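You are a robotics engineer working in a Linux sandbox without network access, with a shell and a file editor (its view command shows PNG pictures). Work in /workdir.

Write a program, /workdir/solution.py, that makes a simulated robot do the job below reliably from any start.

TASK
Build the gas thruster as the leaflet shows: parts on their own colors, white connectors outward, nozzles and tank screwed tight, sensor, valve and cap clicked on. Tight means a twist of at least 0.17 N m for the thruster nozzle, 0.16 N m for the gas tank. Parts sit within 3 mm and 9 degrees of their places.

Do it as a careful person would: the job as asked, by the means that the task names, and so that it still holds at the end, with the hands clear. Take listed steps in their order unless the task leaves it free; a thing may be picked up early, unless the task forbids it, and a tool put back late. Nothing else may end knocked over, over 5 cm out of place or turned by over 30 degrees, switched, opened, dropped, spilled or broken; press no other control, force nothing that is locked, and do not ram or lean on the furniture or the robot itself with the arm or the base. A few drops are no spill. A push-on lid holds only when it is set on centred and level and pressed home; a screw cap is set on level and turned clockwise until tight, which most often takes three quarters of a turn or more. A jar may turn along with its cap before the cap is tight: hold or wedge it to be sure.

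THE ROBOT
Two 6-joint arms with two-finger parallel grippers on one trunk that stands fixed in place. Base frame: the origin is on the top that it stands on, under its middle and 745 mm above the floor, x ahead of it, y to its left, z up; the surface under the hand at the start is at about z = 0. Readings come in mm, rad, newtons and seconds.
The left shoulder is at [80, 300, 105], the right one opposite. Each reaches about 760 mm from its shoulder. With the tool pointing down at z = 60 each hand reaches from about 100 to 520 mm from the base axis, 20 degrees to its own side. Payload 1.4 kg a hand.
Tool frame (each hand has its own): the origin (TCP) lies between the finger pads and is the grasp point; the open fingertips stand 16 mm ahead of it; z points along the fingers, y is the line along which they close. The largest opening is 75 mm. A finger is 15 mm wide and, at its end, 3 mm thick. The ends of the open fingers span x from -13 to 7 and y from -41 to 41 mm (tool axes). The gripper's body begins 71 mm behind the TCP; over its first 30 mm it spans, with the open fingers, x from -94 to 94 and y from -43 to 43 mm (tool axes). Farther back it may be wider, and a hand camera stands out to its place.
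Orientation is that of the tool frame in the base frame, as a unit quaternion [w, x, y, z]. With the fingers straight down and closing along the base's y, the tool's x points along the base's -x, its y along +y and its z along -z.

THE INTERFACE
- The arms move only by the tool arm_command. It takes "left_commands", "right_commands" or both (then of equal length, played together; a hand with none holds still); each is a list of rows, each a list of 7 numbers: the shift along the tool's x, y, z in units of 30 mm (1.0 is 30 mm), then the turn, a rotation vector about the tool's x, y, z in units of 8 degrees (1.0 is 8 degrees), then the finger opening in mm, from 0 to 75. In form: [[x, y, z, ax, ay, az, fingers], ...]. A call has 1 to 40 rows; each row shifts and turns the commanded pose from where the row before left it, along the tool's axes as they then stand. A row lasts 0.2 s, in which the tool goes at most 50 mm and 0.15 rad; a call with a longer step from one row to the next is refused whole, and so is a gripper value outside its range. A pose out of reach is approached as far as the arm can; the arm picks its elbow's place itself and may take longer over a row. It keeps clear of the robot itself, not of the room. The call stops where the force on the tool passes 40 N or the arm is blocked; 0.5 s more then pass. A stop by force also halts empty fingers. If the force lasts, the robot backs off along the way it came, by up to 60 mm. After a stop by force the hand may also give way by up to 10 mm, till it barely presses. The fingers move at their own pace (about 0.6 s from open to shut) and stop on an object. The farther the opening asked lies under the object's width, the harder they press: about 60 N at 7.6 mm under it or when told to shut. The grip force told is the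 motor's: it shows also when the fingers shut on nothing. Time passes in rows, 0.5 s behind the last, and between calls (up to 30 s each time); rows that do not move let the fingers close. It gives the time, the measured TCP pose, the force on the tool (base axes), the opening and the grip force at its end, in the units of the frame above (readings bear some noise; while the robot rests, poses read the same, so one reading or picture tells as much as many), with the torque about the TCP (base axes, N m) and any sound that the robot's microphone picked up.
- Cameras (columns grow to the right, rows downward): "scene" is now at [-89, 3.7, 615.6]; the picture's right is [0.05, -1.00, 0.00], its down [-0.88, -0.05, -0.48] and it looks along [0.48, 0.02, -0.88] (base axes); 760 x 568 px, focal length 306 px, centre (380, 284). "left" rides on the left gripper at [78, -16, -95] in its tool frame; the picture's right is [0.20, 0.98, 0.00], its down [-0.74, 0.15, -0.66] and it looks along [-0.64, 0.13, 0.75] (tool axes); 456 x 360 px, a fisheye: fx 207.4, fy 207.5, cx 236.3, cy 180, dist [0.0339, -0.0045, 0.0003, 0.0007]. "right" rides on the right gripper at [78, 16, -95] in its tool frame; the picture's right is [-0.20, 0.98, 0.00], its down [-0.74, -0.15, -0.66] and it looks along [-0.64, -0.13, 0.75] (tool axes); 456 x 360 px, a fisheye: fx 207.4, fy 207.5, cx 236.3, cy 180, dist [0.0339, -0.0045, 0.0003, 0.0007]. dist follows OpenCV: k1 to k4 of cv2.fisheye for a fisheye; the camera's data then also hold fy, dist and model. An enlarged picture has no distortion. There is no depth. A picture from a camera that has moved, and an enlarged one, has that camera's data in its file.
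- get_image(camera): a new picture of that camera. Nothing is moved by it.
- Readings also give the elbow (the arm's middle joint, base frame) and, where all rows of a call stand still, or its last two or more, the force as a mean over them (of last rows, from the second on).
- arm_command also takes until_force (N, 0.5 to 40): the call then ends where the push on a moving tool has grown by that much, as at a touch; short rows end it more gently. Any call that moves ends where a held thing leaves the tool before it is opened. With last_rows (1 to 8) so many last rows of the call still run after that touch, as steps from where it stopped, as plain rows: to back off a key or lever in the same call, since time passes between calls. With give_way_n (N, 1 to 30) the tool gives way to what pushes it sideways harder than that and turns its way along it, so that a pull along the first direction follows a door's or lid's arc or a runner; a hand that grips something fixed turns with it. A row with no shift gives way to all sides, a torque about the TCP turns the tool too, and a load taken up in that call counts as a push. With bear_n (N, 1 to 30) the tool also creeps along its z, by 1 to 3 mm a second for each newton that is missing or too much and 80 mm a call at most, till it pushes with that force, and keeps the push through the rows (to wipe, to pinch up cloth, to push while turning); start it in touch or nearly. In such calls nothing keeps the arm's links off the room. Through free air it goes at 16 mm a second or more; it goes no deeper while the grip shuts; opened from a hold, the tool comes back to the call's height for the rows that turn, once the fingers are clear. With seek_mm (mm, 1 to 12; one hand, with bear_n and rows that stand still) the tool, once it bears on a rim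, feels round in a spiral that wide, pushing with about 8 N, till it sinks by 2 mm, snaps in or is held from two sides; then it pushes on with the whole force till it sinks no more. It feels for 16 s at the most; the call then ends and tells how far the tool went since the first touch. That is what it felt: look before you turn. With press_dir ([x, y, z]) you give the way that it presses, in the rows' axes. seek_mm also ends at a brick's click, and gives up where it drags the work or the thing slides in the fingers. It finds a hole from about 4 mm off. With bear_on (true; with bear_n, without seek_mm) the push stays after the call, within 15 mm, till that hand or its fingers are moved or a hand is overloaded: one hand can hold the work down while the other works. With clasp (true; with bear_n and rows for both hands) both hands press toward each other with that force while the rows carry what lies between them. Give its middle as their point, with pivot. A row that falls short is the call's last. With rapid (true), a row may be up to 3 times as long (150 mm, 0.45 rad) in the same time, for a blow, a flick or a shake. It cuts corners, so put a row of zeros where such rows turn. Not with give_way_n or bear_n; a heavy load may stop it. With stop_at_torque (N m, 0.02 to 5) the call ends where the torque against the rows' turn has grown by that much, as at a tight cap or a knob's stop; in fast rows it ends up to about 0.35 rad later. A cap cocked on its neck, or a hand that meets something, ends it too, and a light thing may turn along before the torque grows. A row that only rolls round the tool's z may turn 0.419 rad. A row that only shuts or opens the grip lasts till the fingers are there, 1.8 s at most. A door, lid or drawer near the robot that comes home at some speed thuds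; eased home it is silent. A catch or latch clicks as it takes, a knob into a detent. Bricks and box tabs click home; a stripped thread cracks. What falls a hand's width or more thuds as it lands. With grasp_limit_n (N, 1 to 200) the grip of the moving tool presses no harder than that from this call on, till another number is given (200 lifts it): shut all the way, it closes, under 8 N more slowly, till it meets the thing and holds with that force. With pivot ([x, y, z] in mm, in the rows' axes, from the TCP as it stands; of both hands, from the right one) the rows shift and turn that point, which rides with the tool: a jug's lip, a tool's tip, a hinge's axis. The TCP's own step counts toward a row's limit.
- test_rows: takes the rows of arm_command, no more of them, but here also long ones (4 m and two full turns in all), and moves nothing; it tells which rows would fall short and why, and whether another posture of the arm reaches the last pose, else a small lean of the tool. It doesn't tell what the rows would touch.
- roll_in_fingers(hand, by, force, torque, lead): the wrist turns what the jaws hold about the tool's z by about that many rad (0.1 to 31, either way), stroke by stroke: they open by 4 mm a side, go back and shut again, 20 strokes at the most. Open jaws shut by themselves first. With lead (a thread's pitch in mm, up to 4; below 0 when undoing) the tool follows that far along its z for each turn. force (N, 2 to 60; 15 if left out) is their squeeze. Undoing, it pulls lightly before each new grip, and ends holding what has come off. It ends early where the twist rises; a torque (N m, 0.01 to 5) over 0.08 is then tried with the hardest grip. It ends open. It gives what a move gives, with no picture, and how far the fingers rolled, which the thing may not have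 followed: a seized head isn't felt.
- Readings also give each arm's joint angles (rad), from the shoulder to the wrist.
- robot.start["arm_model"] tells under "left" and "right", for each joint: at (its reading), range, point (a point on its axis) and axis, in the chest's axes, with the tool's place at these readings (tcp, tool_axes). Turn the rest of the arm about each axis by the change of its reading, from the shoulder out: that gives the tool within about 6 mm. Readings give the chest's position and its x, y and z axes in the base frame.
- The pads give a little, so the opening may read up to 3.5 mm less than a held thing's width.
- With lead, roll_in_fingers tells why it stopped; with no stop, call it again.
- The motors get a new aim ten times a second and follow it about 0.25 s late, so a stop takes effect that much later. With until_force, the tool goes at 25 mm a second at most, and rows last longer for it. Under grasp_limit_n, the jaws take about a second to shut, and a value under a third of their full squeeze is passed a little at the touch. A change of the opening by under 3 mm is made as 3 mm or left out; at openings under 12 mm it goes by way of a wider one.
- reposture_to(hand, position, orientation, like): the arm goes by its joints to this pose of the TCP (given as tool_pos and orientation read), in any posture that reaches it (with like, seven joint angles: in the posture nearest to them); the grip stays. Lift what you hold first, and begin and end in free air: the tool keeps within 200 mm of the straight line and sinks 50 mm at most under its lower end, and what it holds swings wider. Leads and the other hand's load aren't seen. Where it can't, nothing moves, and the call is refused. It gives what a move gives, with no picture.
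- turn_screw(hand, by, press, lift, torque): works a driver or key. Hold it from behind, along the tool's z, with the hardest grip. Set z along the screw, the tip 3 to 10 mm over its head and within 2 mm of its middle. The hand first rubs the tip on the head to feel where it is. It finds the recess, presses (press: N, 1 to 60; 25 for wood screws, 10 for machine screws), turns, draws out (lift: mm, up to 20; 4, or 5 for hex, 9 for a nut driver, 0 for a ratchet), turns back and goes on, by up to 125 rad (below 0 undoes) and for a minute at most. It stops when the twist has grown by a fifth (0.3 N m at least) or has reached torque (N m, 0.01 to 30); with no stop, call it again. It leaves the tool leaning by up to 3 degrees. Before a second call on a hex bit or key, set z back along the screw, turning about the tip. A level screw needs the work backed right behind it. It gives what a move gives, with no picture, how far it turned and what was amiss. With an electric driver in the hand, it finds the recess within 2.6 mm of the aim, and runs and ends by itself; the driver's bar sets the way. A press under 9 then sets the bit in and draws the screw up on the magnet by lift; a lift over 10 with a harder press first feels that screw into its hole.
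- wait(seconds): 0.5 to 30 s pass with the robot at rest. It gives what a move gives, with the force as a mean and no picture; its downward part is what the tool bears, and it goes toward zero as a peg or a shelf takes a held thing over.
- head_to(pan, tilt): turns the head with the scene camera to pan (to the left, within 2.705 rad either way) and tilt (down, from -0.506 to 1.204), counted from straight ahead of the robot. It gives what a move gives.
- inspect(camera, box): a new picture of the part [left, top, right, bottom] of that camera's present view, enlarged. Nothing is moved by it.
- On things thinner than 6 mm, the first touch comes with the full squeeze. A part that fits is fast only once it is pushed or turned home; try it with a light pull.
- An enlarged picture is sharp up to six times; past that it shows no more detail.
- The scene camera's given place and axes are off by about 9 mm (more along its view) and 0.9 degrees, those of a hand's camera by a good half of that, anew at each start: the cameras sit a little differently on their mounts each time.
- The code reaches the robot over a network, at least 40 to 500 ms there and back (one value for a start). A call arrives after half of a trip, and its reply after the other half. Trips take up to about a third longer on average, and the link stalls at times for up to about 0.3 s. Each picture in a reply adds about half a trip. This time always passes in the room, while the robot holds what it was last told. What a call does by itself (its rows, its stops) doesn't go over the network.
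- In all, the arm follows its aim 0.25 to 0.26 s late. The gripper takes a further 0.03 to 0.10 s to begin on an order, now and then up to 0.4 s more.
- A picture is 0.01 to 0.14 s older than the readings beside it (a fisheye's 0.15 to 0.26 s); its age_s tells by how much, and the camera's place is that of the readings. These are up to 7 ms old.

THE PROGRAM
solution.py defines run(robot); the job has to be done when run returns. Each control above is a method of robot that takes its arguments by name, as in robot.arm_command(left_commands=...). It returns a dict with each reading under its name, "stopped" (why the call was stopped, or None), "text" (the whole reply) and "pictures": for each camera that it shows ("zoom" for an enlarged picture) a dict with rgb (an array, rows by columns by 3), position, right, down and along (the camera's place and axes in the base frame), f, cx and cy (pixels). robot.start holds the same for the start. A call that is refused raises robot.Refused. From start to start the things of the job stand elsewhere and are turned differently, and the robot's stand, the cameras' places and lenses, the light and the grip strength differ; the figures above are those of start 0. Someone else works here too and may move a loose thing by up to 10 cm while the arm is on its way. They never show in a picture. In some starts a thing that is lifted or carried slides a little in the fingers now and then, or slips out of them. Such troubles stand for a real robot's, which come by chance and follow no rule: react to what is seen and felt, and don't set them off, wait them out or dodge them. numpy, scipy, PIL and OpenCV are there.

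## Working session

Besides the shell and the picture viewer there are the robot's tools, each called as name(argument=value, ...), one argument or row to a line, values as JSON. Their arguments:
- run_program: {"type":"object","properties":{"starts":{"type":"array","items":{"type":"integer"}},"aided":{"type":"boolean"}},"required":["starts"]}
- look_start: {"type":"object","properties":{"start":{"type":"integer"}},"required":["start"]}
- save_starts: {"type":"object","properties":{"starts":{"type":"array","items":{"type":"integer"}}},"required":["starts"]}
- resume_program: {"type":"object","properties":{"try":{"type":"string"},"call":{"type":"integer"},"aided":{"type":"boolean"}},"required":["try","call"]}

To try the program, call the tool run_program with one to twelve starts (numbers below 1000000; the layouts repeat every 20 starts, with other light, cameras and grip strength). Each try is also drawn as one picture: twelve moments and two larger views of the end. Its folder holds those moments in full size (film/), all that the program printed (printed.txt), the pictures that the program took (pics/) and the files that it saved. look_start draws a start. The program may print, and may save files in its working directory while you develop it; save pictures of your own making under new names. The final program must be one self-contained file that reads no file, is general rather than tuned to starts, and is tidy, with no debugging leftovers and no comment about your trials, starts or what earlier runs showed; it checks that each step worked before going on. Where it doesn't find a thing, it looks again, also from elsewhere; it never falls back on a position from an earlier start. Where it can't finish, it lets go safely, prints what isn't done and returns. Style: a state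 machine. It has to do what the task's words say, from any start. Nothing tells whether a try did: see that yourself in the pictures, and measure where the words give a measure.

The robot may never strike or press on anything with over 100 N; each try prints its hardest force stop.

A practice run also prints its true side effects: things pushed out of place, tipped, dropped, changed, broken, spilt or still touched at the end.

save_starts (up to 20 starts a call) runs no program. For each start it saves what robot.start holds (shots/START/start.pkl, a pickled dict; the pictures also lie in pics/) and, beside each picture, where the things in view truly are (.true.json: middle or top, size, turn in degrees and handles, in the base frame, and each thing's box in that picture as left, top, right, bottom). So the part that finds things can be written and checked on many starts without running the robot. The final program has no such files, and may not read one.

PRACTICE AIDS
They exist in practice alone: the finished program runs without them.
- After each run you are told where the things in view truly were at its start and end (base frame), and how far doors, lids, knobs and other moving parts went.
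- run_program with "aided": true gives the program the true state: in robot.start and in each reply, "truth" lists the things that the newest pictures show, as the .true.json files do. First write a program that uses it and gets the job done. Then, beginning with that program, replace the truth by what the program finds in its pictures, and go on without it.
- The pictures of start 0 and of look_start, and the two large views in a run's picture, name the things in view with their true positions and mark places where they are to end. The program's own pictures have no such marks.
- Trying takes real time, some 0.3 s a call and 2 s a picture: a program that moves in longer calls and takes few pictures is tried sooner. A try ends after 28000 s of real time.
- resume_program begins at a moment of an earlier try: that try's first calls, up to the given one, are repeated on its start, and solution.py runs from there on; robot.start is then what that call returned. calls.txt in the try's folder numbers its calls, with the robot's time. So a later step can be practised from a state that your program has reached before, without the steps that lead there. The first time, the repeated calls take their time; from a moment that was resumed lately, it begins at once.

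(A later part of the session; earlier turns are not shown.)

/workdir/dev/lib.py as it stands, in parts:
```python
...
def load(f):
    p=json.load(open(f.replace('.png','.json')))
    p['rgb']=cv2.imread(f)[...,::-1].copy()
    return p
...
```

```bash
cd /workdir && cat src/25_parts.py src/65_sighting.py
```

```text
# ---------------------------------------------------------------- the kit

PLATE_TOP = 14.0
STEMS = {"blue": [(-62, -44), (-62, 44)], "green": [(62, -44), (62, 44)]}
STUDS = {"valve": (0, 50), "sensor": (-19, -50), "cap": (19, -50)}


def manifold_shape():
    """The manifold, with its origin in the middle of its underside."""
    top = PLATE_TOP
    solids = [Block((-80, -65, 0), (80, 65, top)), Lathe([(12, top, None), (12, top + 14, None)])]
    marks = [ring((0, 0, top + 14), 6.4, DARK)]
    for colour, contrast in (("blue", BLUE), ("green", GREEN)):
        for x, y in STEMS[colour]:
            out = np.sign(x)
            solids.append(Lathe([(4.2, top, None), (4.2, top + 33, None)], (x, y)))
            fence = sorted((45.5 * out, 49.3 * out))
            solids.append(Block((fence[0], y - 12, top), (fence[1], y + 12, top + 6)))
            marks.append(stroke((x + 12 * out, y - 11, top), (x + 12 * out, y + 11, top),
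                                (out, 0, 0), contrast))
            marks += [stroke((x - 9 * out, y + 12 * side, top), (x + 11 * out, y + 12 * side, top),
                             (0, side, 0), contrast) for side in (-1, 1)]
    for name, contrast in (("valve", DARK), ("sensor", YELLOW), ("cap", RED)):
        solids.append(Lathe([(4.6, top, None), (4.6, top + 10, None)], STUDS[name]))
        marks.append(ring((*STUDS[name], top), 12, contrast))
    marks += [ring((x, 0, top + 1.3), 1.35, DARK) for x in (-70, -45, 45, 70)]
    for side in (-1, 1):
        marks.append(stroke((-77, 64.6 * side, top), (77, 64.6 * side, top), (0, side, 0), BRIGHT, 5))
        marks.append(stroke((79.6 * side, -62, top), (79.6 * side, 62, top), (side, 0, 0), BRIGHT, 5))
    return Shape(solids, marks)


def coil_shape(colour):
    """A coil, with its connector toward +x."""
    return Shape([Block((-12, -12, 0), (12, 12, 24), colour, ANY), Block((11, -7, 3), (21, 7, 16), BRIGHT)],
                 [ring((0, 0, z), 4.7, DARK) for z in (0, 24)])


def plug_shape(foot, body, shoulder, top, joint=None):
    """A part that clicks on: a foot, a coloured body and a chamfer up to the top (radius, z)."""
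    marks = [ring((0, 0, 0), 8.95, foot), ring((0, 0, 0), 4.8, DARK), ring((0, 0, top[1]), top[0], ANY),
             ring((0, 0, 11), 8.95, joint, -UP) if joint else ring((0, 0, shoulder), 8.95, ANY)]
    return Shape([Lathe([(8.95, 0, foot), (8.95, 11, body), (8.95, shoulder, body), (*top, None)])], marks)


def nozzle_shape():
    return Shape([Lathe([(11.8, 0, BRASS), (11.8, 12, None), (6, 12.01, ANY), (12, 34, None)])],
                 [ring((0, 0, 0), 11.8, BRASS), ring((0, 0, 12), 11.8, ANY),
                  ring((0, 0, 34), 12, ANY), ring((0, 0, 34), 10.3, DARK)])


def filter_shape():
    return Shape([Lathe([(5, 0, None), (6, 1, ANY), (6, 35, None), (5, 36, None)])],
                 [ring((0, 0, 1), 6, ANY), ring((0, 0, 35), 6, ANY)])


def tank_shape():
    dome = [(24 * math.cos(a), 78 + 20 * math.sin(a), ANY) for a in np.radians(range(0, 90, 11))]
    return Shape([Lathe([(18.3, 0, BRASS), (18.3, 18, None), (28, 18.01, None), (28, 22, None),
                         (24, 22.01, ANY), *dome])],
                 [ring((0, 0, 0), 18.3, BRASS), ring((0, 0, 18), 28, ANY), ring((0, 0, 22), 28, ANY),
                  ring((0, 0, 62.2), 24.1, GREEN, -UP), ring((0, 0, 72), 24.1, GREEN, UP)])


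def collar_shape():
    return Shape([Lathe([(27.9, 0, ORANGE), (27.9, 28, None)])],
                 [ring((0, 0, 0), 27.9, ORANGE), ring((0, 0, 28), 27.9, ANY), ring((0, 0, 28), 24.4, ANY)])


SHEET = pose(matrix=rotation((0, math.radians(27), 0)))  # the leaflet's page leans back along x


def leaflet_shape():
    """The leaflet's stand, with its origin in the middle of the page's lower edge."""
    top = carry(SHEET, (0, 0, 297))
    marks = [stroke((0, -208, 0), (0, 208, 0), (-1, 0, 0), BRIGHT, 6)]
    marks += [stroke((0, y, 0), top + (0, y, 0), (0, y, 0), ANY, 9) for y in (-210, 210)]
    return Shape([Hull([corner + (0, y, 0) for corner in (0 * top, top, (193, 0, 0) + 0 * top) for y in (-210, 210)])],
                 marks)


@dataclass(frozen=True)
class Tint:
    """A range of hues in degrees, and the least saturation that counts."""
    hue: float
    width: float
    saturation: float


BLUE_TINT, GREEN_TINT, RED_TINT = Tint(217, 16, 0.3), Tint(137, 28, 0.25), Tint(0, 11, 0.4)
YELLOW_TINT, BRASS_TINT = Tint(50, 14, 0.33), Tint(41, 12, 0.28)
ORANGE_TINT, BRONZE_TINT = Tint(20, 9, 0.4), Tint(28, 14, 0.15)


def band(radius, low, high):
    return np.vstack([ring((0, 0, z), radius, ANY, step=radius / 3)[:, :3] for z in np.linspace(low, high, 3)])


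@dataclass(eq=False)
class Kind:
    name: str
    shape: Shape
    width: float  # between the fingers
    height: float
    tint: Tint = None
    patch: np.ndarray = None  # points of the surface that have the tint
    levels: tuple = ()  # heights at which it may be gripped; the first suits fitting it
    bulks: list = None
    round: bool = True

    def __post_init__(self):
        self.bulks = self.bulks or [column(self.width / 2, 0, self.height)]
        self.size = max(self.width, self.height)


def coil_kind(name, colour, tint):
    faces = [np.roll(point, axis) for point in itertools.product((-12, 12), (-9, 9), (-9, 9)) for axis in range(3)]
    return Kind(name, coil_shape(colour), 24, 24, tint, faces + 12 * UP, (14, 20),
                [box((-12, -12, 0), (12, 12, 24)), box((12, -7, 3), (21, 7, 16))], round=False)


MANIFOLD = Kind("manifold", manifold_shape(), 160, 47, round=False, bulks=[
    box((-80, -65, 0), (80, 65, PLATE_TOP)), column(12, 0, 28),
    *[box((x * 47.4 / 62 - 2, y - 12, 0), (x * 47.4 / 62 + 2, y + 12, 20)) for places in STEMS.values() for x, y in places],
    *[column(4.5, 0, 47, place) for places in STEMS.values() for place in places],
    *[column(4.5, 0, 24, place) for place in STUDS.values()]])
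BLUE_COIL, GREEN_COIL = coil_kind("blue coil", BLUE, BLUE_TINT), coil_kind("green coil", GREEN, GREEN_TINT)
NOZZLE = Kind("nozzle", nozzle_shape(), 24, 34, BRASS_TINT, band(11.8, 2, 10), (15, 30))
CAP = Kind("cap", plug_shape(RED, RED, 18, (8, 19)), 18, 19, RED_TINT, band(9, 3, 16), (15,))
VALVE = Kind("valve", plug_shape(BRASS, DARK, 24, (6, 28), (-0.8, -0.5, 0.3)), 18, 28,
             BRASS_TINT, band(9, 3, 8), (16, 22))
SENSOR = Kind("sensor", plug_shape(ANY, YELLOW, 30, (7, 33), YELLOW), 18, 33,
              YELLOW_TINT, band(9, 14, 28), (18, 27))
FILTER = Kind("filter", filter_shape(), 12, 36, BRONZE_TINT, band(6, 4, 32), (30,))
TANK = Kind("tank", tank_shape(), 48, 98, GREEN_TINT, band(24, 65, 70), (58,),
            [column(24, 0, 98), column(28, 0, 22)])
COLLAR = Kind("collar", collar_shape(), 56, 28, ORANGE_TINT, band(28, 4, 24), (20, 25))
KIT = {BLUE_COIL: 2, GREEN_COIL: 2, NOZZLE: 4, CAP: 1, VALVE: 1, SENSOR: 1, FILTER: 1, TANK: 1, COLLAR: 1}

LEAFLET = Kind("leaflet", leaflet_shape(), 420, 265, round=False, bulks=[
    box((-12, -228, -60), (175, 228, 312)).at(SHEET), box((200, -900, 0), (600, 900, 900))])  # and the wall behind
PRINT = [(-182, 197, 275, 291), (-143, -58, 8, 77), (75, 135, 22, 62),
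         *[(y - 28, y + 28, 199, 229) for y in (153, 53, -48, -150)],
         *[(y - 26, y + 26, 110, 140) for y in (153, 53, -48)]]  # the page's dark patches: y from, to, z from, to


def resting_poses(kind):
    """How a part may rest on the table: upright, on a side, or upside down if that differs."""
    turns = [(0, 0, 0), (0, -math.radians(94 if kind is TANK else 90), 0)]
    turns += [] if kind.round else [(math.pi / 2, 0, 0), (-math.pi / 2, 0, 0)]
    turns += [] if kind in (FILTER, TANK, COLLAR) else [(math.pi, 0, 0)]
    poses = [pose(matrix=rotation(turn)) @ pose(-kind.height / 2 * UP) for turn in turns]
    return [shifted(frame, (kind.height if abs(frame[2, 2]) > 0.7 else kind.width + 4 * (kind is TANK)) / 2 * UP)
            for frame in poses]


@dataclass(eq=False)
class Seat:
    """A part's place on the manifold. Heights are those of its foot over that place."""
    kind: Kind
    home: np.ndarray
    entry: float  # from where it is lowered
    guide: float  # where it meets its stem, stud or bore
    loose: float = 0.0  # where it rests until it is clicked or screwed on
    pitch: float = 0.0


def leaflet_steps():
    """The seats in the leaflet's order; within a step the order is free."""
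    stems = [(kind, x, y) for kind, colour in ((BLUE_COIL, "blue"), (GREEN_COIL, "green")) for x, y in STEMS[colour]]
    return [[Seat(kind, upright(x, y, PLATE_TOP, 0 if x > 0 else math.pi), 42, 33) for kind, x, y in stems],
            [Seat(NOZZLE, upright(x, y, PLATE_TOP + 24), 20, 9, loose=4, pitch=1.0) for _, x, y in stems],
            [Seat(kind, upright(*STUDS[kind.name], PLATE_TOP), 20, 10, loose=2) for kind in (CAP, VALVE, SENSOR)],
            [Seat(FILTER, upright(0, 0, PLATE_TOP), 24, 14)],
            [Seat(TANK, upright(0, 0, PLATE_TOP), 45, 14, loose=6, pitch=1.5)],
            [Seat(COLLAR, upright(0, 0, PLATE_TOP + 22), 86, 58)]]


# ---------------------------------------------------------------- the hand

PADS, TIPS = 6.0, 13.0  # how far ahead of the TCP a part is held in a deep and in a shallow grasp
FINGER = [(16, -4, 2.5), (-8, -27, 7), (-52, -70, 25), (-62, -95, 26)]  # z, back edge's x, thickness
FINGER_FRONT = 7.0
FINGER_SHAPES = {side: Shape([Hull([(x, side * y, z) for z, back, thickness in pair
                                    for x in (back, FINGER_FRONT) for y in (0, thickness)])
                              for pair in zip(FINGER, FINGER[1:])]) for side in (-1, 1)}
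BODY_SHAPE = Shape([Block((-95, -48, -130), (7, 48, -62))])


def hand_balls(opening, camera):
    """Balls (x, y, z, radius) that fill the hand, in the tool's frame."""
    levels, backs, thicknesses = np.array(FINGER[::-1]).T
    balls, z = [], 14.0
    while z > -64:
        radius, back = max(2, np.interp(z, levels, thicknesses) / 2), np.interp(z, levels, backs)
        count = 2 + int((FINGER_FRONT - back - 2 * radius) / max(6, 1.4 * radius))
        balls += [(x, side * (opening / 2 + radius), z, radius) for side in (-1, 1)
                  for x in np.linspace(FINGER_FRONT - radius, back + radius, count)]
        z -= max(4, 0.9 * radius)
    balls += [(x, y, -80, 18) for x in (-78, -55, -32, -9) for y in (-30, 0, 30)]
    balls += [(-44, 0, -115, 36), (-44, 0, -150, 36)]
    centre = carry(camera, (0, 0, -13))
    balls += [(*(part * centre + (1 - part) * np.array([-20, 0, -120])), 12) for part in (0.25, 0.5, 0.75)]
    return np.array(balls + [(*centre, 21)])


def part_balls(kind):
    """Small balls over a part's flank and ends, in its own frame."""
    radius = (kind.bulks[-1].radius or 14) - 2
    return np.array([(*(radius * heading(angle) + z * UP), 2) for angle in np.arange(8) * math.tau / 8
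                     for z in (2, kind.height / 2, kind.height - 2)])


# ---------------------------------------------------------------- sighting known things

WINDOWS = (14, 10, 7, 5, 3, 3)  # pixels within which edges are sought, round by round


def sight(world, picture, thing, radius, tilt=1.0):
    """Fit a thing within radius of where it is believed to be; None if it isn't there."""
    shape = world.assembly() if thing is world.manifold else thing.kind.shape
    blockers, frame, best = world.blockers_of(picture.camera, thing), thing.frame, None
    for turn in (0, 0.06, -0.06, 0.15, -0.15, 0.28, -0.28) if thing.turns else (0,):
        start, _ = search(picture, shape, nudged(frame, np.array([0, 0, 0, 0, 0, turn])), radius, blockers, 3.0)
        deviation = spread((radius, radius, 1 + 3 * tilt), (tilt, tilt, 5 if thing.turns else 0.01))
        found = fit([picture], shape, start, deviation, blockers, WINDOWS)
        best = found if best is None or found.count > best.count else best
        if best.support > 0.72:
            break
    if thing is not world.manifold and best.support > 0.35:
        change, best = tell_apart(picture, thing.kind, best, blockers, thing.kind in world.tumbled, bias=5)
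        if change is not None:
            thing.put(frame @ change, 10.0)
    return best if best.support > 0.5 and best.count >= 25 else None


def tell_apart(picture, kind, found, blockers, tumbled, bias=0.0):
    """Try the other ways to lie that look much the same; gives the change to the best one, and its fit."""
    if not tumbled:
        turns = [] if kind.round else [rotation((0, 0, quarter * math.pi / 2)) for quarter in (1, 2, 3)]
    elif kind.round:
        turns = [] if kind in (FILTER, TANK, COLLAR) else [rotation((math.pi, 0, 0))]
    else:
        turns = Rotation.create_group("O").as_matrix()

    def rate(one):
        return one.evidence * math.sqrt(painted(picture, kind, one.frame, blockers) + 0.01)

    middle, best = pose(kind.height / 2 * UP), (rate(found) + bias, None, found)
    for change in (middle @ pose(matrix=turn) @ inverse(middle) for turn in turns):
        if kind.round or (found.frame @ change)[2, 0] > -0.7:
            other = fit([picture], kind.shape, found.frame @ change, spread(2, 1), blockers, WINDOWS[2:])
            best = max(best, (rate(other), change, other), key=lambda one: one[0])
    return best[1:]


def patch_in_view(picture, kind, frame, blockers=()):
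    """The points of a part's tinted surface that a picture should show."""
    points = carry(frame, kind.patch)
    hidden = [shape.hides(place, picture.eye, points, -1.0) for shape, place in [(kind.shape, frame), *blockers]]
    return points[~np.any(hidden, 0)]


def painted(picture, kind, frame, blockers):
    """The share of a part's tinted surface that has its tint in a picture."""
    pixels = picture.project(patch_in_view(picture, kind, frame, blockers))
    return picture.sample(pixels, np.float32(picture.mask(kind.tint))).mean() if len(pixels) else 0.0


def check(world, arm, thing, radius=None, tilt=0.5):
    """Look at a thing with a hand's camera; gives its pose as seen from there."""
    radius = radius or thing.doubt
    picture = arm.look(thing.centre, min(0.75 * thing.kind.size, 105) + radius)
    found = sight(world, picture, thing, radius, tilt)
    frame = found and world.observe(picture, thing, found)
    if frame is None:
        raise Lost(thing)
    return frame


def check_load(world, arm):
    """Measure how the load sits in the fingers, unless most of it is hidden."""
    part, tool = arm.load, arm.tool
    picture = arm.look(part.centre, 0.7 * part.kind.size + 5)
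    picture.frame = arm.true_mount(arm.errors)
    blockers = [(shape, inverse(tool) @ frame) for shape, frame in world.blockers_of(arm, part)]
    centre = pose((0, 0, part.kind.height / 2))
    shape, prior = Group([(part.kind.shape, inverse(centre))]), arm.grip @ centre
    if len(picture.trace(shape, prior, blockers)[0]) < 24:
        return
    deviation, best, rating = spread((1.5, 0.7, 2), (1, 4, 1.5)), None, -np.inf
    for aside, slide, pitch in itertools.product((0, -3, 3), (0, 1.5, 3, 5, 8), (0, -0.07, 0.07)):
        if aside and best.support > 0.65:
            break
        start = nudged(prior, np.array([*(aside, 0, 0) - slide * tool[2, :3], 0, pitch, 0]))
        found = fit([picture], shape, start, deviation, blockers, WINDOWS[1:], prior)
        value = found.support - 0.02 * np.linalg.norm(difference(found.frame, prior) / deviation)
        best, rating = (found, value) if value > rating else (best, rating)
    if best.support < 0.45:
        raise Trouble(f"the {part.kind.name} does not sit in the fingers as it should")
    arm.grip = best.frame @ inverse(centre)


def check_seat(world, arm, part, seat):
    """Measure how a part sits on its seat; gives its pose on the manifold, or None if it isn't seen there."""
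    world.manifold.loosen(4)
    manifold = check(world, arm, world.manifold)
    picture = arm.look(part.centre, 0.75 * part.kind.size + 6)
    home, blockers = manifold @ seat.home, world.blockers_of(arm, part)
    deviation = spread((0.6, 0.6, 4), (2, 2, 5 if part.turns else 0.01))
    fits = [fit([picture], part.kind.shape, shifted(home, height * UP), deviation, blockers, WINDOWS)
            for height in {0, 2, 4, 6, 9, round(part.seat[2, 3] - seat.home[2, 3]), seat.guide}]
    found = max(fits, key=lambda one: one.support * min(one.count, 60))
    return inverse(manifold) @ found.frame if found.support > 0.45 and found.count >= 20 else None
```

```bash
cd /workdir && cat src/70_survey.py && cat dev/p0.py dev/p1.py dev/aid.py
```

```text
# ---------------------------------------------------------------- finding things anew

def readings_at(picture, image, points, places):
    """For each place (x, y, yaw): what the image has where these points of a thing there would be."""
    readings = []
    for chunk in np.array_split(places, len(places) // 8000 + 1):
        flat = (points[:, 0] + 1j * points[:, 1]) * np.exp(1j * chunk[:, 2:]) + chunk[:, :1] + 1j * chunk[:, 1:2]
        pixels = picture.project(np.stack(np.broadcast_arrays(flat.real, flat.imag, points[:, 2]), -1))
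        readings.append(picture.sample(pixels, image) * picture.shows(pixels)[..., None])
    return np.vstack(readings)


def best_places(rate, places, steps, count):
    """The best of the places that lie apart, each made finer; gives their scores and frames."""
    scores, best = rate(places), []
    for _ in range(count):
        place = places[np.argmax(scores)]
        alike = np.abs(np.column_stack([places[:, :2] - place[:2], wrap(places[:, 2] - place[2])])) < 2.5 * steps
        scores[alike.all(1)] = -np.inf
        for scale in (1, 0.4, 0.15):
            near = place + grid(*[np.linspace(-1, 1, 7)] * 3) * steps * scale
            place = near[np.argmax(rate(near))]
        best.append((rate(place[None])[0], upright(place[0], place[1], 0, place[2])))
    return sorted(best, key=lambda one: -one[0])


def guess_leaflet(picture, blockers):
    """Where the leaflet stands, by the dark patches on its page; None if it isn't seen."""
    page = np.random.default_rng(0).uniform((0, -205, 5), (0, 205, 295), (400, 3))
    ink = np.any([(page[:, 1] > y0) & (page[:, 1] < y1) & (page[:, 2] > z0) & (page[:, 2] < z1)
                  for y0, y1, z0, z1 in PRINT], 0)
    table = grid([-14], np.arange(-190, 200, 12), [0])
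    points, paper = np.vstack([carry(SHEET, page), table]), np.append(~ink, np.zeros(len(table)))
    far = picture.eye + 2000 * picture.rays(grid(*[np.arange(2, side, 4) for side in picture.size]))
    free = ~np.any([shape.hides(frame, picture.eye, far, 8.0) for shape, frame in blockers], 0)
    free = cv2.resize(np.float32(free.reshape(picture.size // 4).T), picture.size)
    grey = np.log(picture.blurred(2).mean(-1) + 20) - np.log(picture.blurred(14).mean(-1) + 20)

    def rate(places):
        values, weights = np.moveaxis(readings_at(picture, np.dstack([np.clip(grey, -0.3, 0.3), free]), points, places), -1, 0)
        values, marks = (weights * (one - (weights * one).sum(1, keepdims=True) / (weights.sum(1, keepdims=True) + 1))
                         for one in (values, paper))
        return np.sum(unit(values) * unit(marks), 1) * np.sqrt(weights.mean(1))

    places = grid(np.arange(200, 760, 20), np.arange(-600, 600, 20), np.arange(-1.2, 1.25, 0.12))
    bearings = np.arctan2(places[:, 1] - picture.eye[1], places[:, 0] - picture.eye[0])
    score, frame = best_places(rate, places[np.abs(places[:, 2] - bearings) < 0.7], np.array([20, 20, 0.12]), 6)[0]
    if score > 0.48:
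        return fit([picture], LEAFLET.shape, frame, spread((10, 10, 0.1), (0.01, 0.01, 2)), blockers, (7, 5, 4, 3))


def guess_manifold(picture):
    """Frames in which the manifold's coloured places fall on their colours, the likeliest first."""
    tints = [BLUE_TINT] * 2 + [GREEN_TINT] * 2 + [RED_TINT, YELLOW_TINT]
    points = np.array([(*place, PLATE_TOP + 3) for place in
                       (*STEMS["blue"], *STEMS["green"], STUDS["cap"], STUDS["sensor"])])
    masks = [cv2.GaussianBlur(np.float32(picture.mask(tint)), (0, 0), 2) for tint in tints]
    anchors = [(picture.on_level(pixel, PLATE_TOP + 3), point) for point, tint in zip(points[:4], tints)
               for pixel in spots(picture, tint, 5)]
    places = np.array([(*(anchor - rotation((0, 0, yaw)) @ point)[:2], yaw) for anchor, point in anchors
                       for yaw in np.arange(0, math.tau, 0.08)])

    def rate(places):
        return sum(np.sqrt(np.minimum(readings_at(picture, mask, point[None], places)[:, 0, 0], 0.5))
                   for mask, point in zip(masks, points))

    return [frame for _, frame in best_places(rate, places, np.array([8, 8, 0.1]), 4)] if anchors else []


def spots(picture, tint, least):
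    """The middles of the spots that have a tint and at least so many pixels."""
    mask = cv2.morphologyEx(picture.mask(tint), cv2.MORPH_CLOSE, np.ones((3, 3)))
    _, _, sizes, middles = cv2.connectedComponentsWithStats(mask)
    return middles[1:][sizes[1:, cv2.CC_STAT_AREA] >= least] + 0.5


@dataclass
class Sighting:
    kind: Kind
    frame: np.ndarray  # resting on the table
    found: Fit
    merit: float


def identify(picture, pixel, kind, rests, blockers):
    """How a part of this kind, resting in one of these ways, best explains a tinted spot."""
    starts = []
    for rest in rests:
        turns = not kind.round or abs(rest[2, 2]) < 0.7
        for yaw in np.arange(16 if turns else 1) * math.tau / 16:
            frame = upright(*picture.on_level(pixel, 10)[:2], 0, yaw) @ rest
            middle = patch_in_view(picture, kind, frame).mean(0)
            frame = shifted(frame, picture.on_level(pixel, middle[2]) - middle)
            starts.append((*search(picture, kind.shape, frame, 3 + kind.width / 4, blockers), turns))
    sightings = []
    for frame, _, turns in sorted(starts, key=lambda start: -start[1])[:2 + 2 * len(rests)]:
        found = fit([picture], kind.shape, frame, spread(10, (0.5, 0.5, 10 if turns else 0.01)), blockers, (6, 4, 3, 3))
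        frame = nudged(frame, difference(found.frame, frame) * (0, 0, 0, 0, 0, 1))
        merit = found.support * min(found.count / 40, 1) * math.sqrt(painted(picture, kind, found.frame, blockers))
        sightings.append(Sighting(kind, frame, found, merit - 0.04 * (frame[2, 2] < 0.7)))
    best = max(sightings, key=lambda sighting: sighting.merit)
    if not kind.round and best.merit > 0.3:
        change, best.found = tell_apart(picture, kind, best.found, blockers, tumbled=len(rests) > 1)
        best.frame = best.frame if change is None else best.frame @ change
    return best


def examine(world, picture):
    """Take note of the loose parts that an enlarged picture shows."""
    fixed = [(thing.kind.shape, thing.frame) for thing in world.things if thing not in world.loose_parts]
    arms = world.blockers(picture.camera, ignoring=world.things)
    sightings = []
    for kind in KIT:
        rests = resting_poses(kind)[:None if kind in world.tumbled else 1]
        for pixel in spots(picture, kind.tint, 25):
            point = picture.on_level(pixel, 8)[None]
            if picture.shows(pixel, 20) and within_range(world, point)[0] \
                    and not any(shape.hides(frame, picture.eye, point, 1.0)[0] for shape, frame in fixed):
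                sightings.append(identify(picture, pixel, kind, rests, fixed + arms))
    for sighting in sorted(sightings, key=lambda one: -one.merit):
        admit(world, picture, sighting)


def admit(world, picture, sighting):
    """Count a sighting as a part, unless it is poor or something better is known in its place."""
    centre = carry(sighting.frame, (0, 0, min(sighting.kind.height, 30 + sighting.kind.height / 4) / 2))
    worth = sighting.merit - 0.15 * sum(np.linalg.norm(centre - miss) < 20 for miss in world.misses)
    rivals = [part for part in world.loose_parts
              if np.linalg.norm((part.centre - centre)[:2]) < 3 + (part.kind.width + sighting.kind.width) / 2]
    fellows = [part for part in world.parts if part.kind is sighting.kind and part not in rivals]
    if len(fellows) >= KIT[sighting.kind]:
        rivals.append(min(fellows, key=lambda part: part.merit + (part.seat is not None)))
    if worth < 0.42 or any(rival.merit >= worth or rival.seat is not None for rival in rivals):
        return
    part = Thing(world, sighting.kind, sighting.frame, merit=worth)
    if world.observe(picture, part, sighting.found) is not None:
        world.parts = [other for other in world.parts if other not in rivals] + [part]
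        world.seen.append(part.centre)


def within_range(world, points):
    """Which points of the table may hold parts: near the manifold, in reach, and before the wall."""
    reach = np.min([np.linalg.norm(points - arm.chain.foot, axis=1) for arm in world.rig.arms], 0)
    wall = LEAFLET.bulks[-1].at(world.leaflet.frame)
    return (np.linalg.norm(points - world.manifold.centre, axis=1) < 640) & (reach < 800) & (wall.distance(points) > 0)


def note_bare(world, picture, cells):
    """Mark which of these cells show nothing but table."""
    light = np.log(picture.blurred(1.5) + 30)
    slope = np.hypot(*(np.abs(cv2.Sobel(light, cv2.CV_32F, *order)).max(-1) for order in ((1, 0), (0, 1))))
    busy = cv2.dilate(np.float32(slope > 0.3), np.ones((25, 25)))
    world.bare[cells] = picture.sample(picture.project(CELLS[cells]), busy)[:, 0] < 0.5


def sweep(world, camera, unseen, focus):
    """Examine what a camera sees of the unseen cells, from the focus outward; yields after each picture."""
    view = camera.view
    pixels = [camera.lens.project(carry(inverse(view), CELLS + z * UP)) for z in (0, 40)]
    half = TILE * camera.limits[1] * camera.aspect
    centres = grid(*[np.linspace(side, limit - side, 13) for side, limit in zip(half, camera.limits)])
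    holds = np.all([np.all(np.abs(level - centres[:, None]) < half - 9, -1) for level in pixels], 0)
    todo = unseen & holds.any(0)
    for (shape, frame), z in itertools.product(world.blockers(camera), (0, 30)):
        todo[todo] = ~shape.hides(frame, view[:3, 3], CELLS[todo] + z * UP, 10.0)
    order = np.argsort(np.linalg.norm(CELLS - focus, axis=1))
    while todo.any():
        first = order[np.argmax(todo[order])]
        tile = np.argmax(holds[:, first] * (holds & todo).sum(1))
        cells = holds[tile] & todo
        todo &= ~cells
        if cells.sum() >= 10:
            picture = camera.zoom(centres[tile], half[1])
            examine(world, picture)
            note_bare(world, picture, cells)
            unseen &= ~cells
            yield


TILE = 1 / 8  # half the height of an enlarged picture, as a share of the plain view


def find_manifold(world):
    """Look for the manifold with the head; tells whether it is found."""
    head, known = world.rig.head, world.manifold and world.manifold.frame
    guesses = guess_manifold(head.whole())
    for frame in ([] if known is None else [known]) + guesses:
        if world.manifold is None:
            world.manifold = Thing(world, MANIFOLD, frame)
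        world.manifold.put(frame, 40)
        picture = head.look(world.manifold.centre, 135)
        found = sight(world, picture, world.manifold, 20, 2)
        if found and world.observe(picture, world.manifold, found) is not None:
            return True
    if known is None:
        world.manifold = None
    else:
        world.manifold.put(known, 10)
    return False


def find_leaflet(world):
    """Look for the leaflet with the head; tells whether it is found."""
    picture = world.rig.head.whole()
    found = guess_leaflet(picture, world.blockers(picture.camera, ignoring=world.things))
    if found:
        world.leaflet = Thing(world, LEAFLET, upright(*found.frame[:2, 3], 0, yaw_of(found.frame)))
        world.observe(picture, world.leaflet, found)
    return bool(found)


exec(open('/workdir/dev/lib.py').read()); exec(open('/workdir/dev/aid.py').read())
import time
def offline(s):
    class R: start=pickle.load(open(f'shots/{s}/start.pkl','rb'))
    rig=Rig(R); w=World(rig); T=json.load(open(f'shots/{s}/pics/000_scene.true.json'))['things']
    fill_world(w,T); return w
def set_offline(a,q):
    T=a.chain.forward(q)[0]; x,y,z,ww=Rotation.from_matrix(T[:3,:3]).as_quat()
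    a.rig.readings={**a.rig.readings,a.name+'_tool_pos':T[:3,3],a.name+'_orientation':[ww,x,y,z],a.name+'_joint angles':np.insert(q,2,0)}
def park_offline(w):
    for a in w.rig.arms: set_offline(a,PARKED)
def hs(h): return f'{h.arm.name[0]}{h.grasp.tilt}'+('x' if h.grasp.across else '')+('s' if h.grasp.slant else '')+('t' if h.grasp.depth!=PADS else '')+(f'/{np.degrees(h.stroke):.0f}' if h.stroke else '')
def simulate(w,steps):
    out=[]
    for step in steps:
        n=0
        while step:
            for k in {x.kind for x in step}:
                if not any(p.kind is k and p.seat is None for p in w.parts): step[:]=[x for x in step if x.kind is not k]; out.append('absent '+k.name)
            if not step: break
            try: leg=plan_leg(w,step)
            except Trouble as e: out.append('NONE:'+step[0].kind.name); step.pop(0); continue
            out.append(f'{leg.part.kind.name[:2]}:{hs(leg.take)}'+('' if leg.leave.seat else '>'+('LIE' if leg.leave.place[2,2]<.7 else 'SET'))+(f'/{np.degrees(leg.leave.stroke):.0f}' if leg.leave.stroke else '')+f'({leg.cost:.0f})')
            if leg.leave.seat: leg.part.seat=leg.leave.seat.home; step.remove(leg.leave.seat); n=0
            else:
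                leg.part.put(leg.leave.place,1); n+=1
                if n>4: out.append('LOOP'); step.pop(0); n=0
    return out
if __name__=='__main__':
  for s in map(int,sys.argv[1:]):
    w=offline(s); park_offline(w); t=time.time()
    out=simulate(w,leaflet_steps()); print(s,'%.0fs'%(time.time()-t),*out,flush=True)
"""random tumbled part: does the planner get it home?"""
exec(open('/workdir/dev/p0.py').read().split("if __name__")[0])
rng=np.random.default_rng(int(sys.argv[1]))
for it in range(int(sys.argv[2])):
    s=int(rng.choice([0,2,4,5,6,7,8,9,10,11,12,14,15,16,17,18,19])); w=offline(s); park_offline(w); steps=leaflet_steps()
    k=int(rng.choice([0,0,0,1,1,2,2,2,3,4,5])); seats=[x for st in steps[:k] for x in st]; st=steps[k]; rng.shuffle(st); j=rng.integers(len(st)); seats+=st[:j]; seat=st[j]
    for x in seats: next(p for p in w.parts if p.kind is x.kind and p.seat is None).seat=x.home
    P=[p for p in w.parts if p.kind is seat.kind and p.seat is None]; p=P[0]
    for o in P[1:]: w.parts.remove(o)
    rests=resting_poses(p.kind)[1:]; r=rng.integers(len(rests))
    for _ in range(200):
        xy=(p.centre+rng.uniform(0,1)*(w.manifold.centre-p.centre))[:2]+rng.normal(0,35,2); F=upright(*xy,0,rng.uniform(0,6.3))@rests[r]
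        pts=carry(F,part_balls(p.kind)[:,:3])
        gap=min(b.distance(pts).min() for b in w.bulks([p]))
        if gap>2: break
    p.put(F,1); t=time.time(); out=[]
    for n in range(5):
        try: leg=plan_leg(w,[seat])
        except Trouble: out.append('NONE takes=%d'%len(find_holds(w,p.kind,p.frame,'take',p))); break
        out.append(hs(leg.take)+('' if leg.leave.seat else '>'+('LIE' if leg.leave.place[2,2]<.7 else 'SET')))
        if leg.leave.seat: break
        p.put(leg.leave.place,1)
    print(s,p.kind.name,'rest',r+1,xy.round(),'gap %.0f'%gap,'%.0fs'%(time.time()-t),*out,flush=True)

# ======== dev only
np.set_printoptions(precision=2,suppress=True,linewidth=170)
TRUE={'thruster manifold':MANIFOLD,'blue valve coil':BLUE_COIL,'green valve coil':GREEN_COIL,'bronze filter':FILTER,'heater collar':COLLAR,'thruster nozzle':NOZZLE,'gas tank':TANK,'pressure sensor':SENSOR,'relief valve':VALVE,'fill port cap':CAP}
def true_frame(t):
    a=np.radians(t['yaw']); c=np.array(t['centre'],float)
    if 'coil' in t['name']: c=c-4.5*heading(a)
    return upright(c[0],c[1],t['foot_top_z'][0],a)
def fill_world(world,truth):
    for t in truth:
        if t['name'] in TRUE:
            th=Thing(world,TRUE[t['name']],true_frame(t),1.0)
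            if th.kind is MANIFOLD: world.manifold=th
            else: world.parts.append(th); world.seen.append(th.centre)
        if t['name']=='leaflet' and t['size'][0]>400 and abs(t['centre'][1])<500 and t['centre'][0]>300:
            a=np.radians(t['yaw']+90); F=upright(*(np.array(t['centre'])-96.5*heading(a))[:2],0,a)
            world.leaflet=Thing(world,LEAFLET,F,1.0)
    world.bare[:]=True; world.bare[0]=False
```

```bash
cd /workdir && cat dev/trace.py | head -120; cat dev/ed.py; python3 - <<'E'
import json
T=json.load(open('shots/13/pics/000_scene.true.json'))['things']
for t in T: print(t['name'],t['centre'],t['yaw'])
E
```

```text
# ======== dev tracing
import pickle, json, time as _time
np.set_printoptions(precision=2,suppress=True,linewidth=170)
_LOG=open('log.txt','w'); _N=[0]; _RIG=[None]; _DEPTH=[0]; _QUIET=[0]
def say(*a):
    r=_RIG[0]; print('[%d %.0fs]'%(_N[0],r.readings['time_s'] if r else 0)+' '*_DEPTH[0],*a,file=_LOG,flush=True)
_call=Rig.call
def _traced(self,name,**k):
    _RIG[0]=self; _N[0]+=1
    r=_call(self,name,**k)
    if 'truth' in r:
        self.truth=r['truth']
        if r.get('pictures'): json.dump(r['truth'],open('t_%04d.json'%_N[0],'w'))
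    extra={a:b for a,b in r.items() if not a.startswith(('left','right','chest','head','stopped in')) and 'of its own' not in a and a not in('pictures','truth','text','time_s','stopped')}
    extra.pop('taken',0); extra.pop('stops so far',0)
    if r.get('stopped') or extra:
        say('   *',name,{a:b for a,b in k.items() if not a.endswith('commands')},str(r.get('stopped'))[:150],extra)
    self.last=r
    return r
Rig.call=_traced
def _overlay(pic,shape,frame,blockers,tag):
    im=np.clip(pic.rgb,0,255).astype(np.uint8).copy()
    P,N,C,u,st=pic.trace(shape,frame,blockers)
    if len(u):
        off,s=find_edges(pic,u,unit(st),C,3)
        for a,o,k in zip(u,off,s): cv2.circle(im,tuple(np.int32(a)),1,(255,0,255) if abs(o)<1.2 and k>.015 else (0,255,255),-1)
    cv2.putText(im,tag,(3,14),0,.5,(255,255,0),1)
    cv2.imwrite('o_%04d.jpg'%_N[0],im[...,::-1])
_fit=fit
def fit(pics,shape,frame,dev,blockers=(),*a,**k):
    f=_fit(pics,shape,frame,dev,blockers,*a,**k)
    if getattr(fit,'n',-1)!=_N[0] or f.support*min(f.count,60)>fit.last.support*min(fit.last.count,60):
        if not _QUIET[0]: _overlay(pics[0],shape,f.frame,blockers,'%d s%.2f n%d'%(_N[0],f.support,f.count))
        fit.last=f; fit.n=_N[0]
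    return f
def tw(t): return np.r_[t[:3],np.degrees(t[3:])]
def _sn(): return 's%.2f n%d'%(fit.last.support,fit.last.count) if hasattr(fit,'last') else ''
def _wrap(name,after=None,before=None):
    f=globals()[name]
    def g(*a,**k):
        b=before(*a,**k) if before else None
        _DEPTH[0]+=1
        try: r=f(*a,**k)
        except Trouble as e: _DEPTH[0]-=1; say(name,'FAILED:',e,_sn() if 'check' in name else ''); raise
        _DEPTH[0]-=1
        if after: say(name,*after(r,b,*a,**k))
        return r
    globals()[name]=g
def hs(h): return f'{h.arm.name[0]} tilt{h.grasp.tilt} lev{h.grasp.level} spin{h.grasp.spin}'+(' across' if h.grasp.across else '')+(' slant' if h.grasp.slant else '')+(' tips' if h.grasp.depth!=PADS else '')+(f' stroke{np.degrees(h.stroke):.0f}' if h.stroke else '')+f' at{h.place[:2,3].round()} c{h.cost:.1f}'
def _FT(arm): return 'F',np.array(arm.reading('wrist_force')),'Tz',arm.reading('wrist_torque')[2]
_wrap('check',lambda r,b,world,arm,thing,*a,**k:(arm.name[0],thing.kind.name,_sn(),'moved',tw(difference(thing.frame,b))[[0,1,5]],'local',tw(difference(r,thing.frame))),lambda world,arm,thing,*a,**k:thing.frame)
_wrap('check_load',lambda r,b,world,arm:(arm.load.kind.name,_sn(),'gap',arm.reading('finger_gap'),'change',tw(difference(arm.grip,b))),lambda world,arm:arm.grip)
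_wrap('check_seat',lambda r,b,*a:(_sn(),r is not None and tw(difference(r,a[3].home))))
_wrap('close_on',lambda r,b,arm,part,grasp:('gap',arm.reading('finger_gap'),'grip vs plan',tw(difference(arm.grip,inverse(grasp.frame)))[:3]))
_wrap('sink',lambda r,b,arm,target,bottom,*a,**k:('to',bottom,a,k,'calls',_N[0]-b,'foot',foot_offset(arm,target),'lead',arm.lead[:3],*_FT(arm)),lambda *a,**k:_N[0])
_wrap('wiggle',lambda r,b,arm,target,reach:(reach,'foot',foot_offset(arm,target),'lead',arm.lead[:3]))
_wrap('comes_off',lambda r,b,arm:(r,(arm.tool-b)[:3,3]),lambda arm:arm.tool)
_wrap('click',lambda r,b,arm,n:('calls',_N[0]-b),lambda arm,n:_N[0])
_adv=Stroke.advance
def _advance(self,step,**k):
    b=self.arm.tool; s=self.swept; r=_adv(self,step,**k)
    say('  turn %.0f/%.0f total %.0f'%(np.degrees(self.swept-s),np.degrees(step),np.degrees(self.part.screwed)),'moved',(self.arm.tool-b)[:3,3],'lag %.1f'%np.degrees(self.arm.lead[5]),*_FT(self.arm)); return r
Stroke.advance=_advance
for _n in ('plan_leg','plan_regrip'): _wrap(_n,lambda r,b,*a:('%.1fs'%(_time.process_time()-b),r.part.kind.name,hs(r.take),'->',hs(r.leave),'SEAT' if r.leave.seat else 'STOP'),lambda *a:_time.process_time())
_ease=Arm.ease_to
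def _ease_to(self,aim,rest=0):
    b=self.tool; r=_ease(self,aim,rest)
    if rest: say('  ease moved',tw(difference(self.tool,b)),'lead',self.lead[:3],*_FT(self))
    return r
Arm.ease_to=_ease_to
_take_aim=Arm.take_aim
def _take_aim_(self):
    b=self.tool; _take_aim(self); d=tw(difference(self.tool,b))
    if np.abs(d[:3]).max()>2.5: say('  take_aim moved',d,*_FT(self))
Arm.take_aim=_take_aim_
def _state(n):
    f=getattr(Job,n)
    def g(self):
        say('==',n.upper())
        try: return f(self)
        except Trouble as e: say('TROUBLE',e); raise
    g.__name__=n; setattr(Job,n,g)
for _n,_f in list(vars(Job).items()):
    if callable(_f) and _n not in('run','__init__') and _f.__code__.co_argcount==1 and _f.__code__.co_name==_n: _state(_n)

_examine=examine
def examine(world,picture):
    before=list(world.parts); _QUIET[0]=1; _examine(world,picture); _QUIET[0]=0
    new=[p for p in world.parts if p not in before]
    if new:
        say('  found',picture.camera.name,*['%s(%.0f,%.0f)%s m%.2f'%(p.kind.name,*p.centre[:2],'' if p.frame[2,2]>.7 else ' UPSIDE' if p.frame[2,2]<-.7 else ' LYING',p.merit) for p in new],*['-'+p.kind.name for p in before if p not in world.parts])
_wrap('find_manifold',lambda r,b,world:(r,_sn(),r and (world.manifold.centre,np.degrees(yaw_of(world.manifold.frame)).round())))
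_wrap('find_leaflet',lambda r,b,world:(r,))
_apart=tell_apart
def tell_apart(picture,kind,found,*a,**k):
    q=_QUIET[0]; _QUIET[0]=1; r=_apart(picture,kind,found,*a,**k); _QUIET[0]=q
    if r[0] is not None and not q: say('  lookalike',tw(difference(r[0],np.eye(4)))[3:],'e%.0f -> %.0f'%(found.evidence,r[1].evidence))
    return r
_settle=Arm.settle
def _settle_(self,target,*a,**k):
    _settle(self,target,*a,**k)
    if self.distance(target)>2.5: say('  unsettled',tw(difference(self.tool,target)),'lead',tw(self.lead),'q',self.joints,*_FT(self),self.rig.last['text'][:200].replace('\n',' '))
Arm.settle=_settle_
def sub(f,a,b):
    f='/workdir/'+f; s=open(f).read(); assert s.count(a)==1,(f,s.count(a),a); open(f,'w').write(s.replace(a,b))
def between(f,a,b,new):
    f='/workdir/'+f; s=open(f).read(); i=s.index(a); j=s.index(b,i) if b else len(s); open(f,'w').write(s[:i]+new+s[j:])
thruster manifold [481.0, -216.0, 24.0] 24.0
blue valve coil [264.0, -57.0, 12.0] 77.0
blue valve coil [318.0, -116.0, 12.0] -44.0
green valve coil [544.0, -405.0, 12.0] 172.0
green valve coil [753.0, -423.0, 12.0] 71.0
bronze filter [294.0, 89.0, 18.0] 129.0
heater collar [789.0, -226.0, 14.0] 66.0
thruster nozzle [395.0, -394.0, 17.0] -3.0
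thruster nozzle [165.0, -16.0, 17.0] -149.0
thruster nozzle [342.0, -282.0, 17.0] 19.0
thruster nozzle [446.0, -483.0, 17.0] -115.0
gas tank [614.0, -548.0, 49.0] -116.0
pressure sensor [297.0, -318.0, 17.0] -58.0
relief valve [422.0, -68.0, 14.0] -101.0
fill port cap [385.0, -98.0, 10.0] 170.0
leaflet [563.0, 26.0, 133.0] -43.0
```

```bash
cd /workdir && cat src/87_fitting.py; sed -n 1,80p src/10_geometry.py | grep -n "^def " ; grep -n "class Bulk" -A32 src/20_shapes.py
```

```text
# ---------------------------------------------------------------- fitting

CLICK_FORCES = (11, 17, 23, 28, 32)  # N
THREAD = 4 * math.tau  # from the first bite until a nozzle or the tank is tight
FINE_TURN = math.radians(7)
RESISTING, TIGHT = 0.18, 0.31  # N m as it is read, which is with up to 0.11 of the joints' friction


def seated_tool(arm, manifold, seat):
    return manifold @ seat.home @ inverse(arm.grip)


def line_up(world, arm, seat):
    """Hold the load over its seat and look at both; gives the tool's pose with the load at home."""
    for _ in range(3):
        check_load(world, arm)
        target = seated_tool(arm, check(world, arm, world.manifold), seat)
        if arm.distance(shifted(target, seat.entry * UP)) < 6:
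            break
        arm.slide(shifted(target, seat.entry * UP), rest=2)
    return target


def wiggle(arm, target, reach):
    """Bear lightly and lead the load to and fro across the target, so that it drops into place."""
    middle = np.array([*-(foot_offset(arm, target) + arm.lead[:3])[:2], -TOUCH - arm.lead[2]])
    corners = [middle, *(middle + reach * heading(reach + 2.42 * index) for index in range(7)), middle]
    points = np.vstack([np.linspace(first, last, 4)[1:] for first, last in zip(corners, corners[1:])])
    turns = 0.09 * (not arm.load.kind.round) * np.sin(np.linspace(0, 2 * math.tau, len(points)))
    arm.nudge(*[np.array([*point, 0, 0, turn]) for point, turn in zip(points, turns)])


def enter(world, arm, seat):
    """Lower the load onto its stem or stud, or into its bore, as far as it goes freely."""
    target = line_up(world, arm, seat)
    hover = shifted(target, (seat.guide + 3.5) * UP)
    arm.slide(hover, 4.0)
    arm.settle(hover, 0.6, 3)
    height, reach = sink(arm, target, seat.loose - 7, first=8), 7.0
    while height > seat.loose + 2.5:
        if seat.loose and not seat.pitch and reach > 8:
            break
        if reach > 10:
            if height < seat.loose + (4 if seat.kind.round else 8):
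                break
            raise Trouble(f"the {seat.kind.name} sticks {height:.0f} mm over its seat")
        wiggle(arm, target, reach)
        if foot_offset(arm, target)[2] < height - 1.3:
            target = shifted(target, foot_offset(arm, target) * (1, 1, 0))
            height, reach = sink(arm, target, seat.loose - 7), 7.0
        else:
            reach += 1.0


def comes_off(arm):
    """Try the load with a light pull; if it follows, it stays lifted."""
    arm.take_aim()
    tool, joints = arm.tool, arm.joints
    arm.slide(shifted(tool, 6 * UP), 2.0, rest=1)
    if arm.tool[2, 3] > tool[2, 3] + 3:
        return True
    arm.ease_to(joints)
    return False


def click(arm, snaps):
    """Press the load home, harder by degrees, until a snap more is heard or it holds against a pull."""
    joints, foot = arm.joints, arm.load.frame[:3, 3]
    for force in CLICK_FORCES:
        if arm.rig.snaps > snaps or arm.ease_to(joints + arm.yielding(foot, force), rest=2)["stopped"]:
            break
    if arm.rig.snaps == snaps and comes_off(arm):
        raise Trouble(f"the {arm.load.kind.name} does not click")


class Stroke:
    """The tool's way clockwise round the axis of the part that it holds."""

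    def __init__(self, arm, hold):
        self.arm, self.part, self.length, self.pitch = arm, arm.load, hold.stroke, hold.seat.pitch
        self.axis, self.start = self.part.frame[:3, 3], shifted(arm.tool, -self.drop)
        self.swept = 0.0

    @property
    def drop(self):
        return -self.pitch * min(self.part.screwed, THREAD) / math.tau * UP

    def postures(self, angle, depth=0.0):
        turns = np.linspace(self.swept, angle, math.ceil(abs(angle - self.swept) / 0.14 + 1e-3) + 1)[1:]
        return self.arm.trace([pose(self.axis + self.drop - depth * UP) @ upright(0, 0, 0, -turn)
                               @ pose(-self.axis) @ self.start for turn in turns])

    def advance(self, step, depth=0.0, force=0.0):
        """Turn the part on, aiming some mm too deep or bearing down with a force; gives the twist."""
        angle = min(self.swept + step, self.length + 0.5 * FINE_TURN)
        postures = self.postures(angle, depth) + self.arm.yielding(self.axis, force)
        if np.abs(postures[0] - self.arm.aim)[:5].max() > 0.04:
            self.arm.ease_to(self.arm.joints + self.arm.yielding(self.axis, force))
        self.arm.move(postures, rest=2 * (force > 0))
        swept = angle + wrap(-yaw_of(self.arm.tool @ inverse(self.start)) - angle)
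        self.part.screwed, self.swept = self.part.screwed + swept - self.swept, swept
        return self.arm.reading("wrist_torque")[2]

    def begin_again(self, hold):
        """Open the fingers, turn back and grip anew."""
        let_go(self.arm, hold.opening)
        self.arm.move(self.postures(0.0))
        self.swept = 0.0
        close_on(self.arm, self.part, hold.grasp)


def screw(arm, hold):
    """Turn the load down its thread: by whole strokes at first, then in steps until it holds fast.

    Toward the end the hand bears down, so that the manifold does not turn along."""
    arm.take_aim()
    part, stroke, firm = arm.load, Stroke(arm, hold), 0
    force = 3.0 if part.kind is TANK else 9.0
    limit = max(part.screwed, THREAD) + 1.5 * math.tau
    while part.screwed < limit:
        left = THREAD - part.screwed
        if stroke.swept > stroke.length - FINE_TURN:
            stroke.begin_again(hold)
        elif part.screwed < 2:
            stroke.advance(stroke.length, depth=7)
            if part.screwed >= 2 and comes_off(arm):
                raise Trouble(f"the thread of the {part.kind.name} does not take")
        elif left > 1.2 * math.tau:
            stroke.advance(stroke.length, depth=2)
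        else:
            twist = stroke.advance(0.7 * FINE_TURN if firm else max(left / 5, FINE_TURN), force=force)
            firm = firm + (1 if twist > TIGHT else 0.1) if twist > RESISTING else 0
            if firm >= 2:
                return
    raise Trouble(f"the {part.kind.name} does not come tight")


7:def unit(v):
11:def rotation(vector):
15:def rotation_vector(matrix):
19:def pose(position=(0, 0, 0), matrix=np.eye(3)):
25:def upright(x, y, z=0.0, yaw=0.0):
29:def inverse(frame):
33:def carry(frame, points):
37:def shifted(frame, shift):
41:def nudged(frame, twist):
46:def difference(frame, reference):
52:def yaw_of(frame):
56:def lean_of(frame):
60:def wrap(angle):
64:def heading(angle):
68:def grid(*axes):
72:def spread(position, degrees):
172:class Bulk:
173-    """Room that a thing takes up: a box whose upright edges are grown by a radius."""
174-    frame: np.ndarray
175-    half: np.ndarray
176-    radius: float = 0.0
177-
178-    def at(self, frame):
179-        return Bulk(frame @ self.frame, self.half, self.radius)
180-
181-    def distance(self, points):
182-        x, y, z = np.moveaxis(np.abs((points - self.frame[:3, 3]) @ self.frame[:3, :3]) - self.half, -1, 0)
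183-        return corner_distance(corner_distance(x, y) - self.radius, z)
184-
185-
186-def corner_distance(first, second):
187-    outside = np.sqrt(np.maximum(first, 0) ** 2 + np.maximum(second, 0) ** 2)
188-    return outside + np.minimum(np.maximum(first, second), 0)
189-
190-
191-def box(low, high):
192-    low, high = np.array(low, float), np.array(high, float)
193-    return Bulk(pose((low + high) / 2), (high - low) / 2)
194-
195-
196-def column(radius, low, high, centre=(0, 0)):
197-    return Bulk(pose((*centre, (low + high) / 2)), np.array([0, 0, (high - low) / 2]), radius)
198-
199-
```

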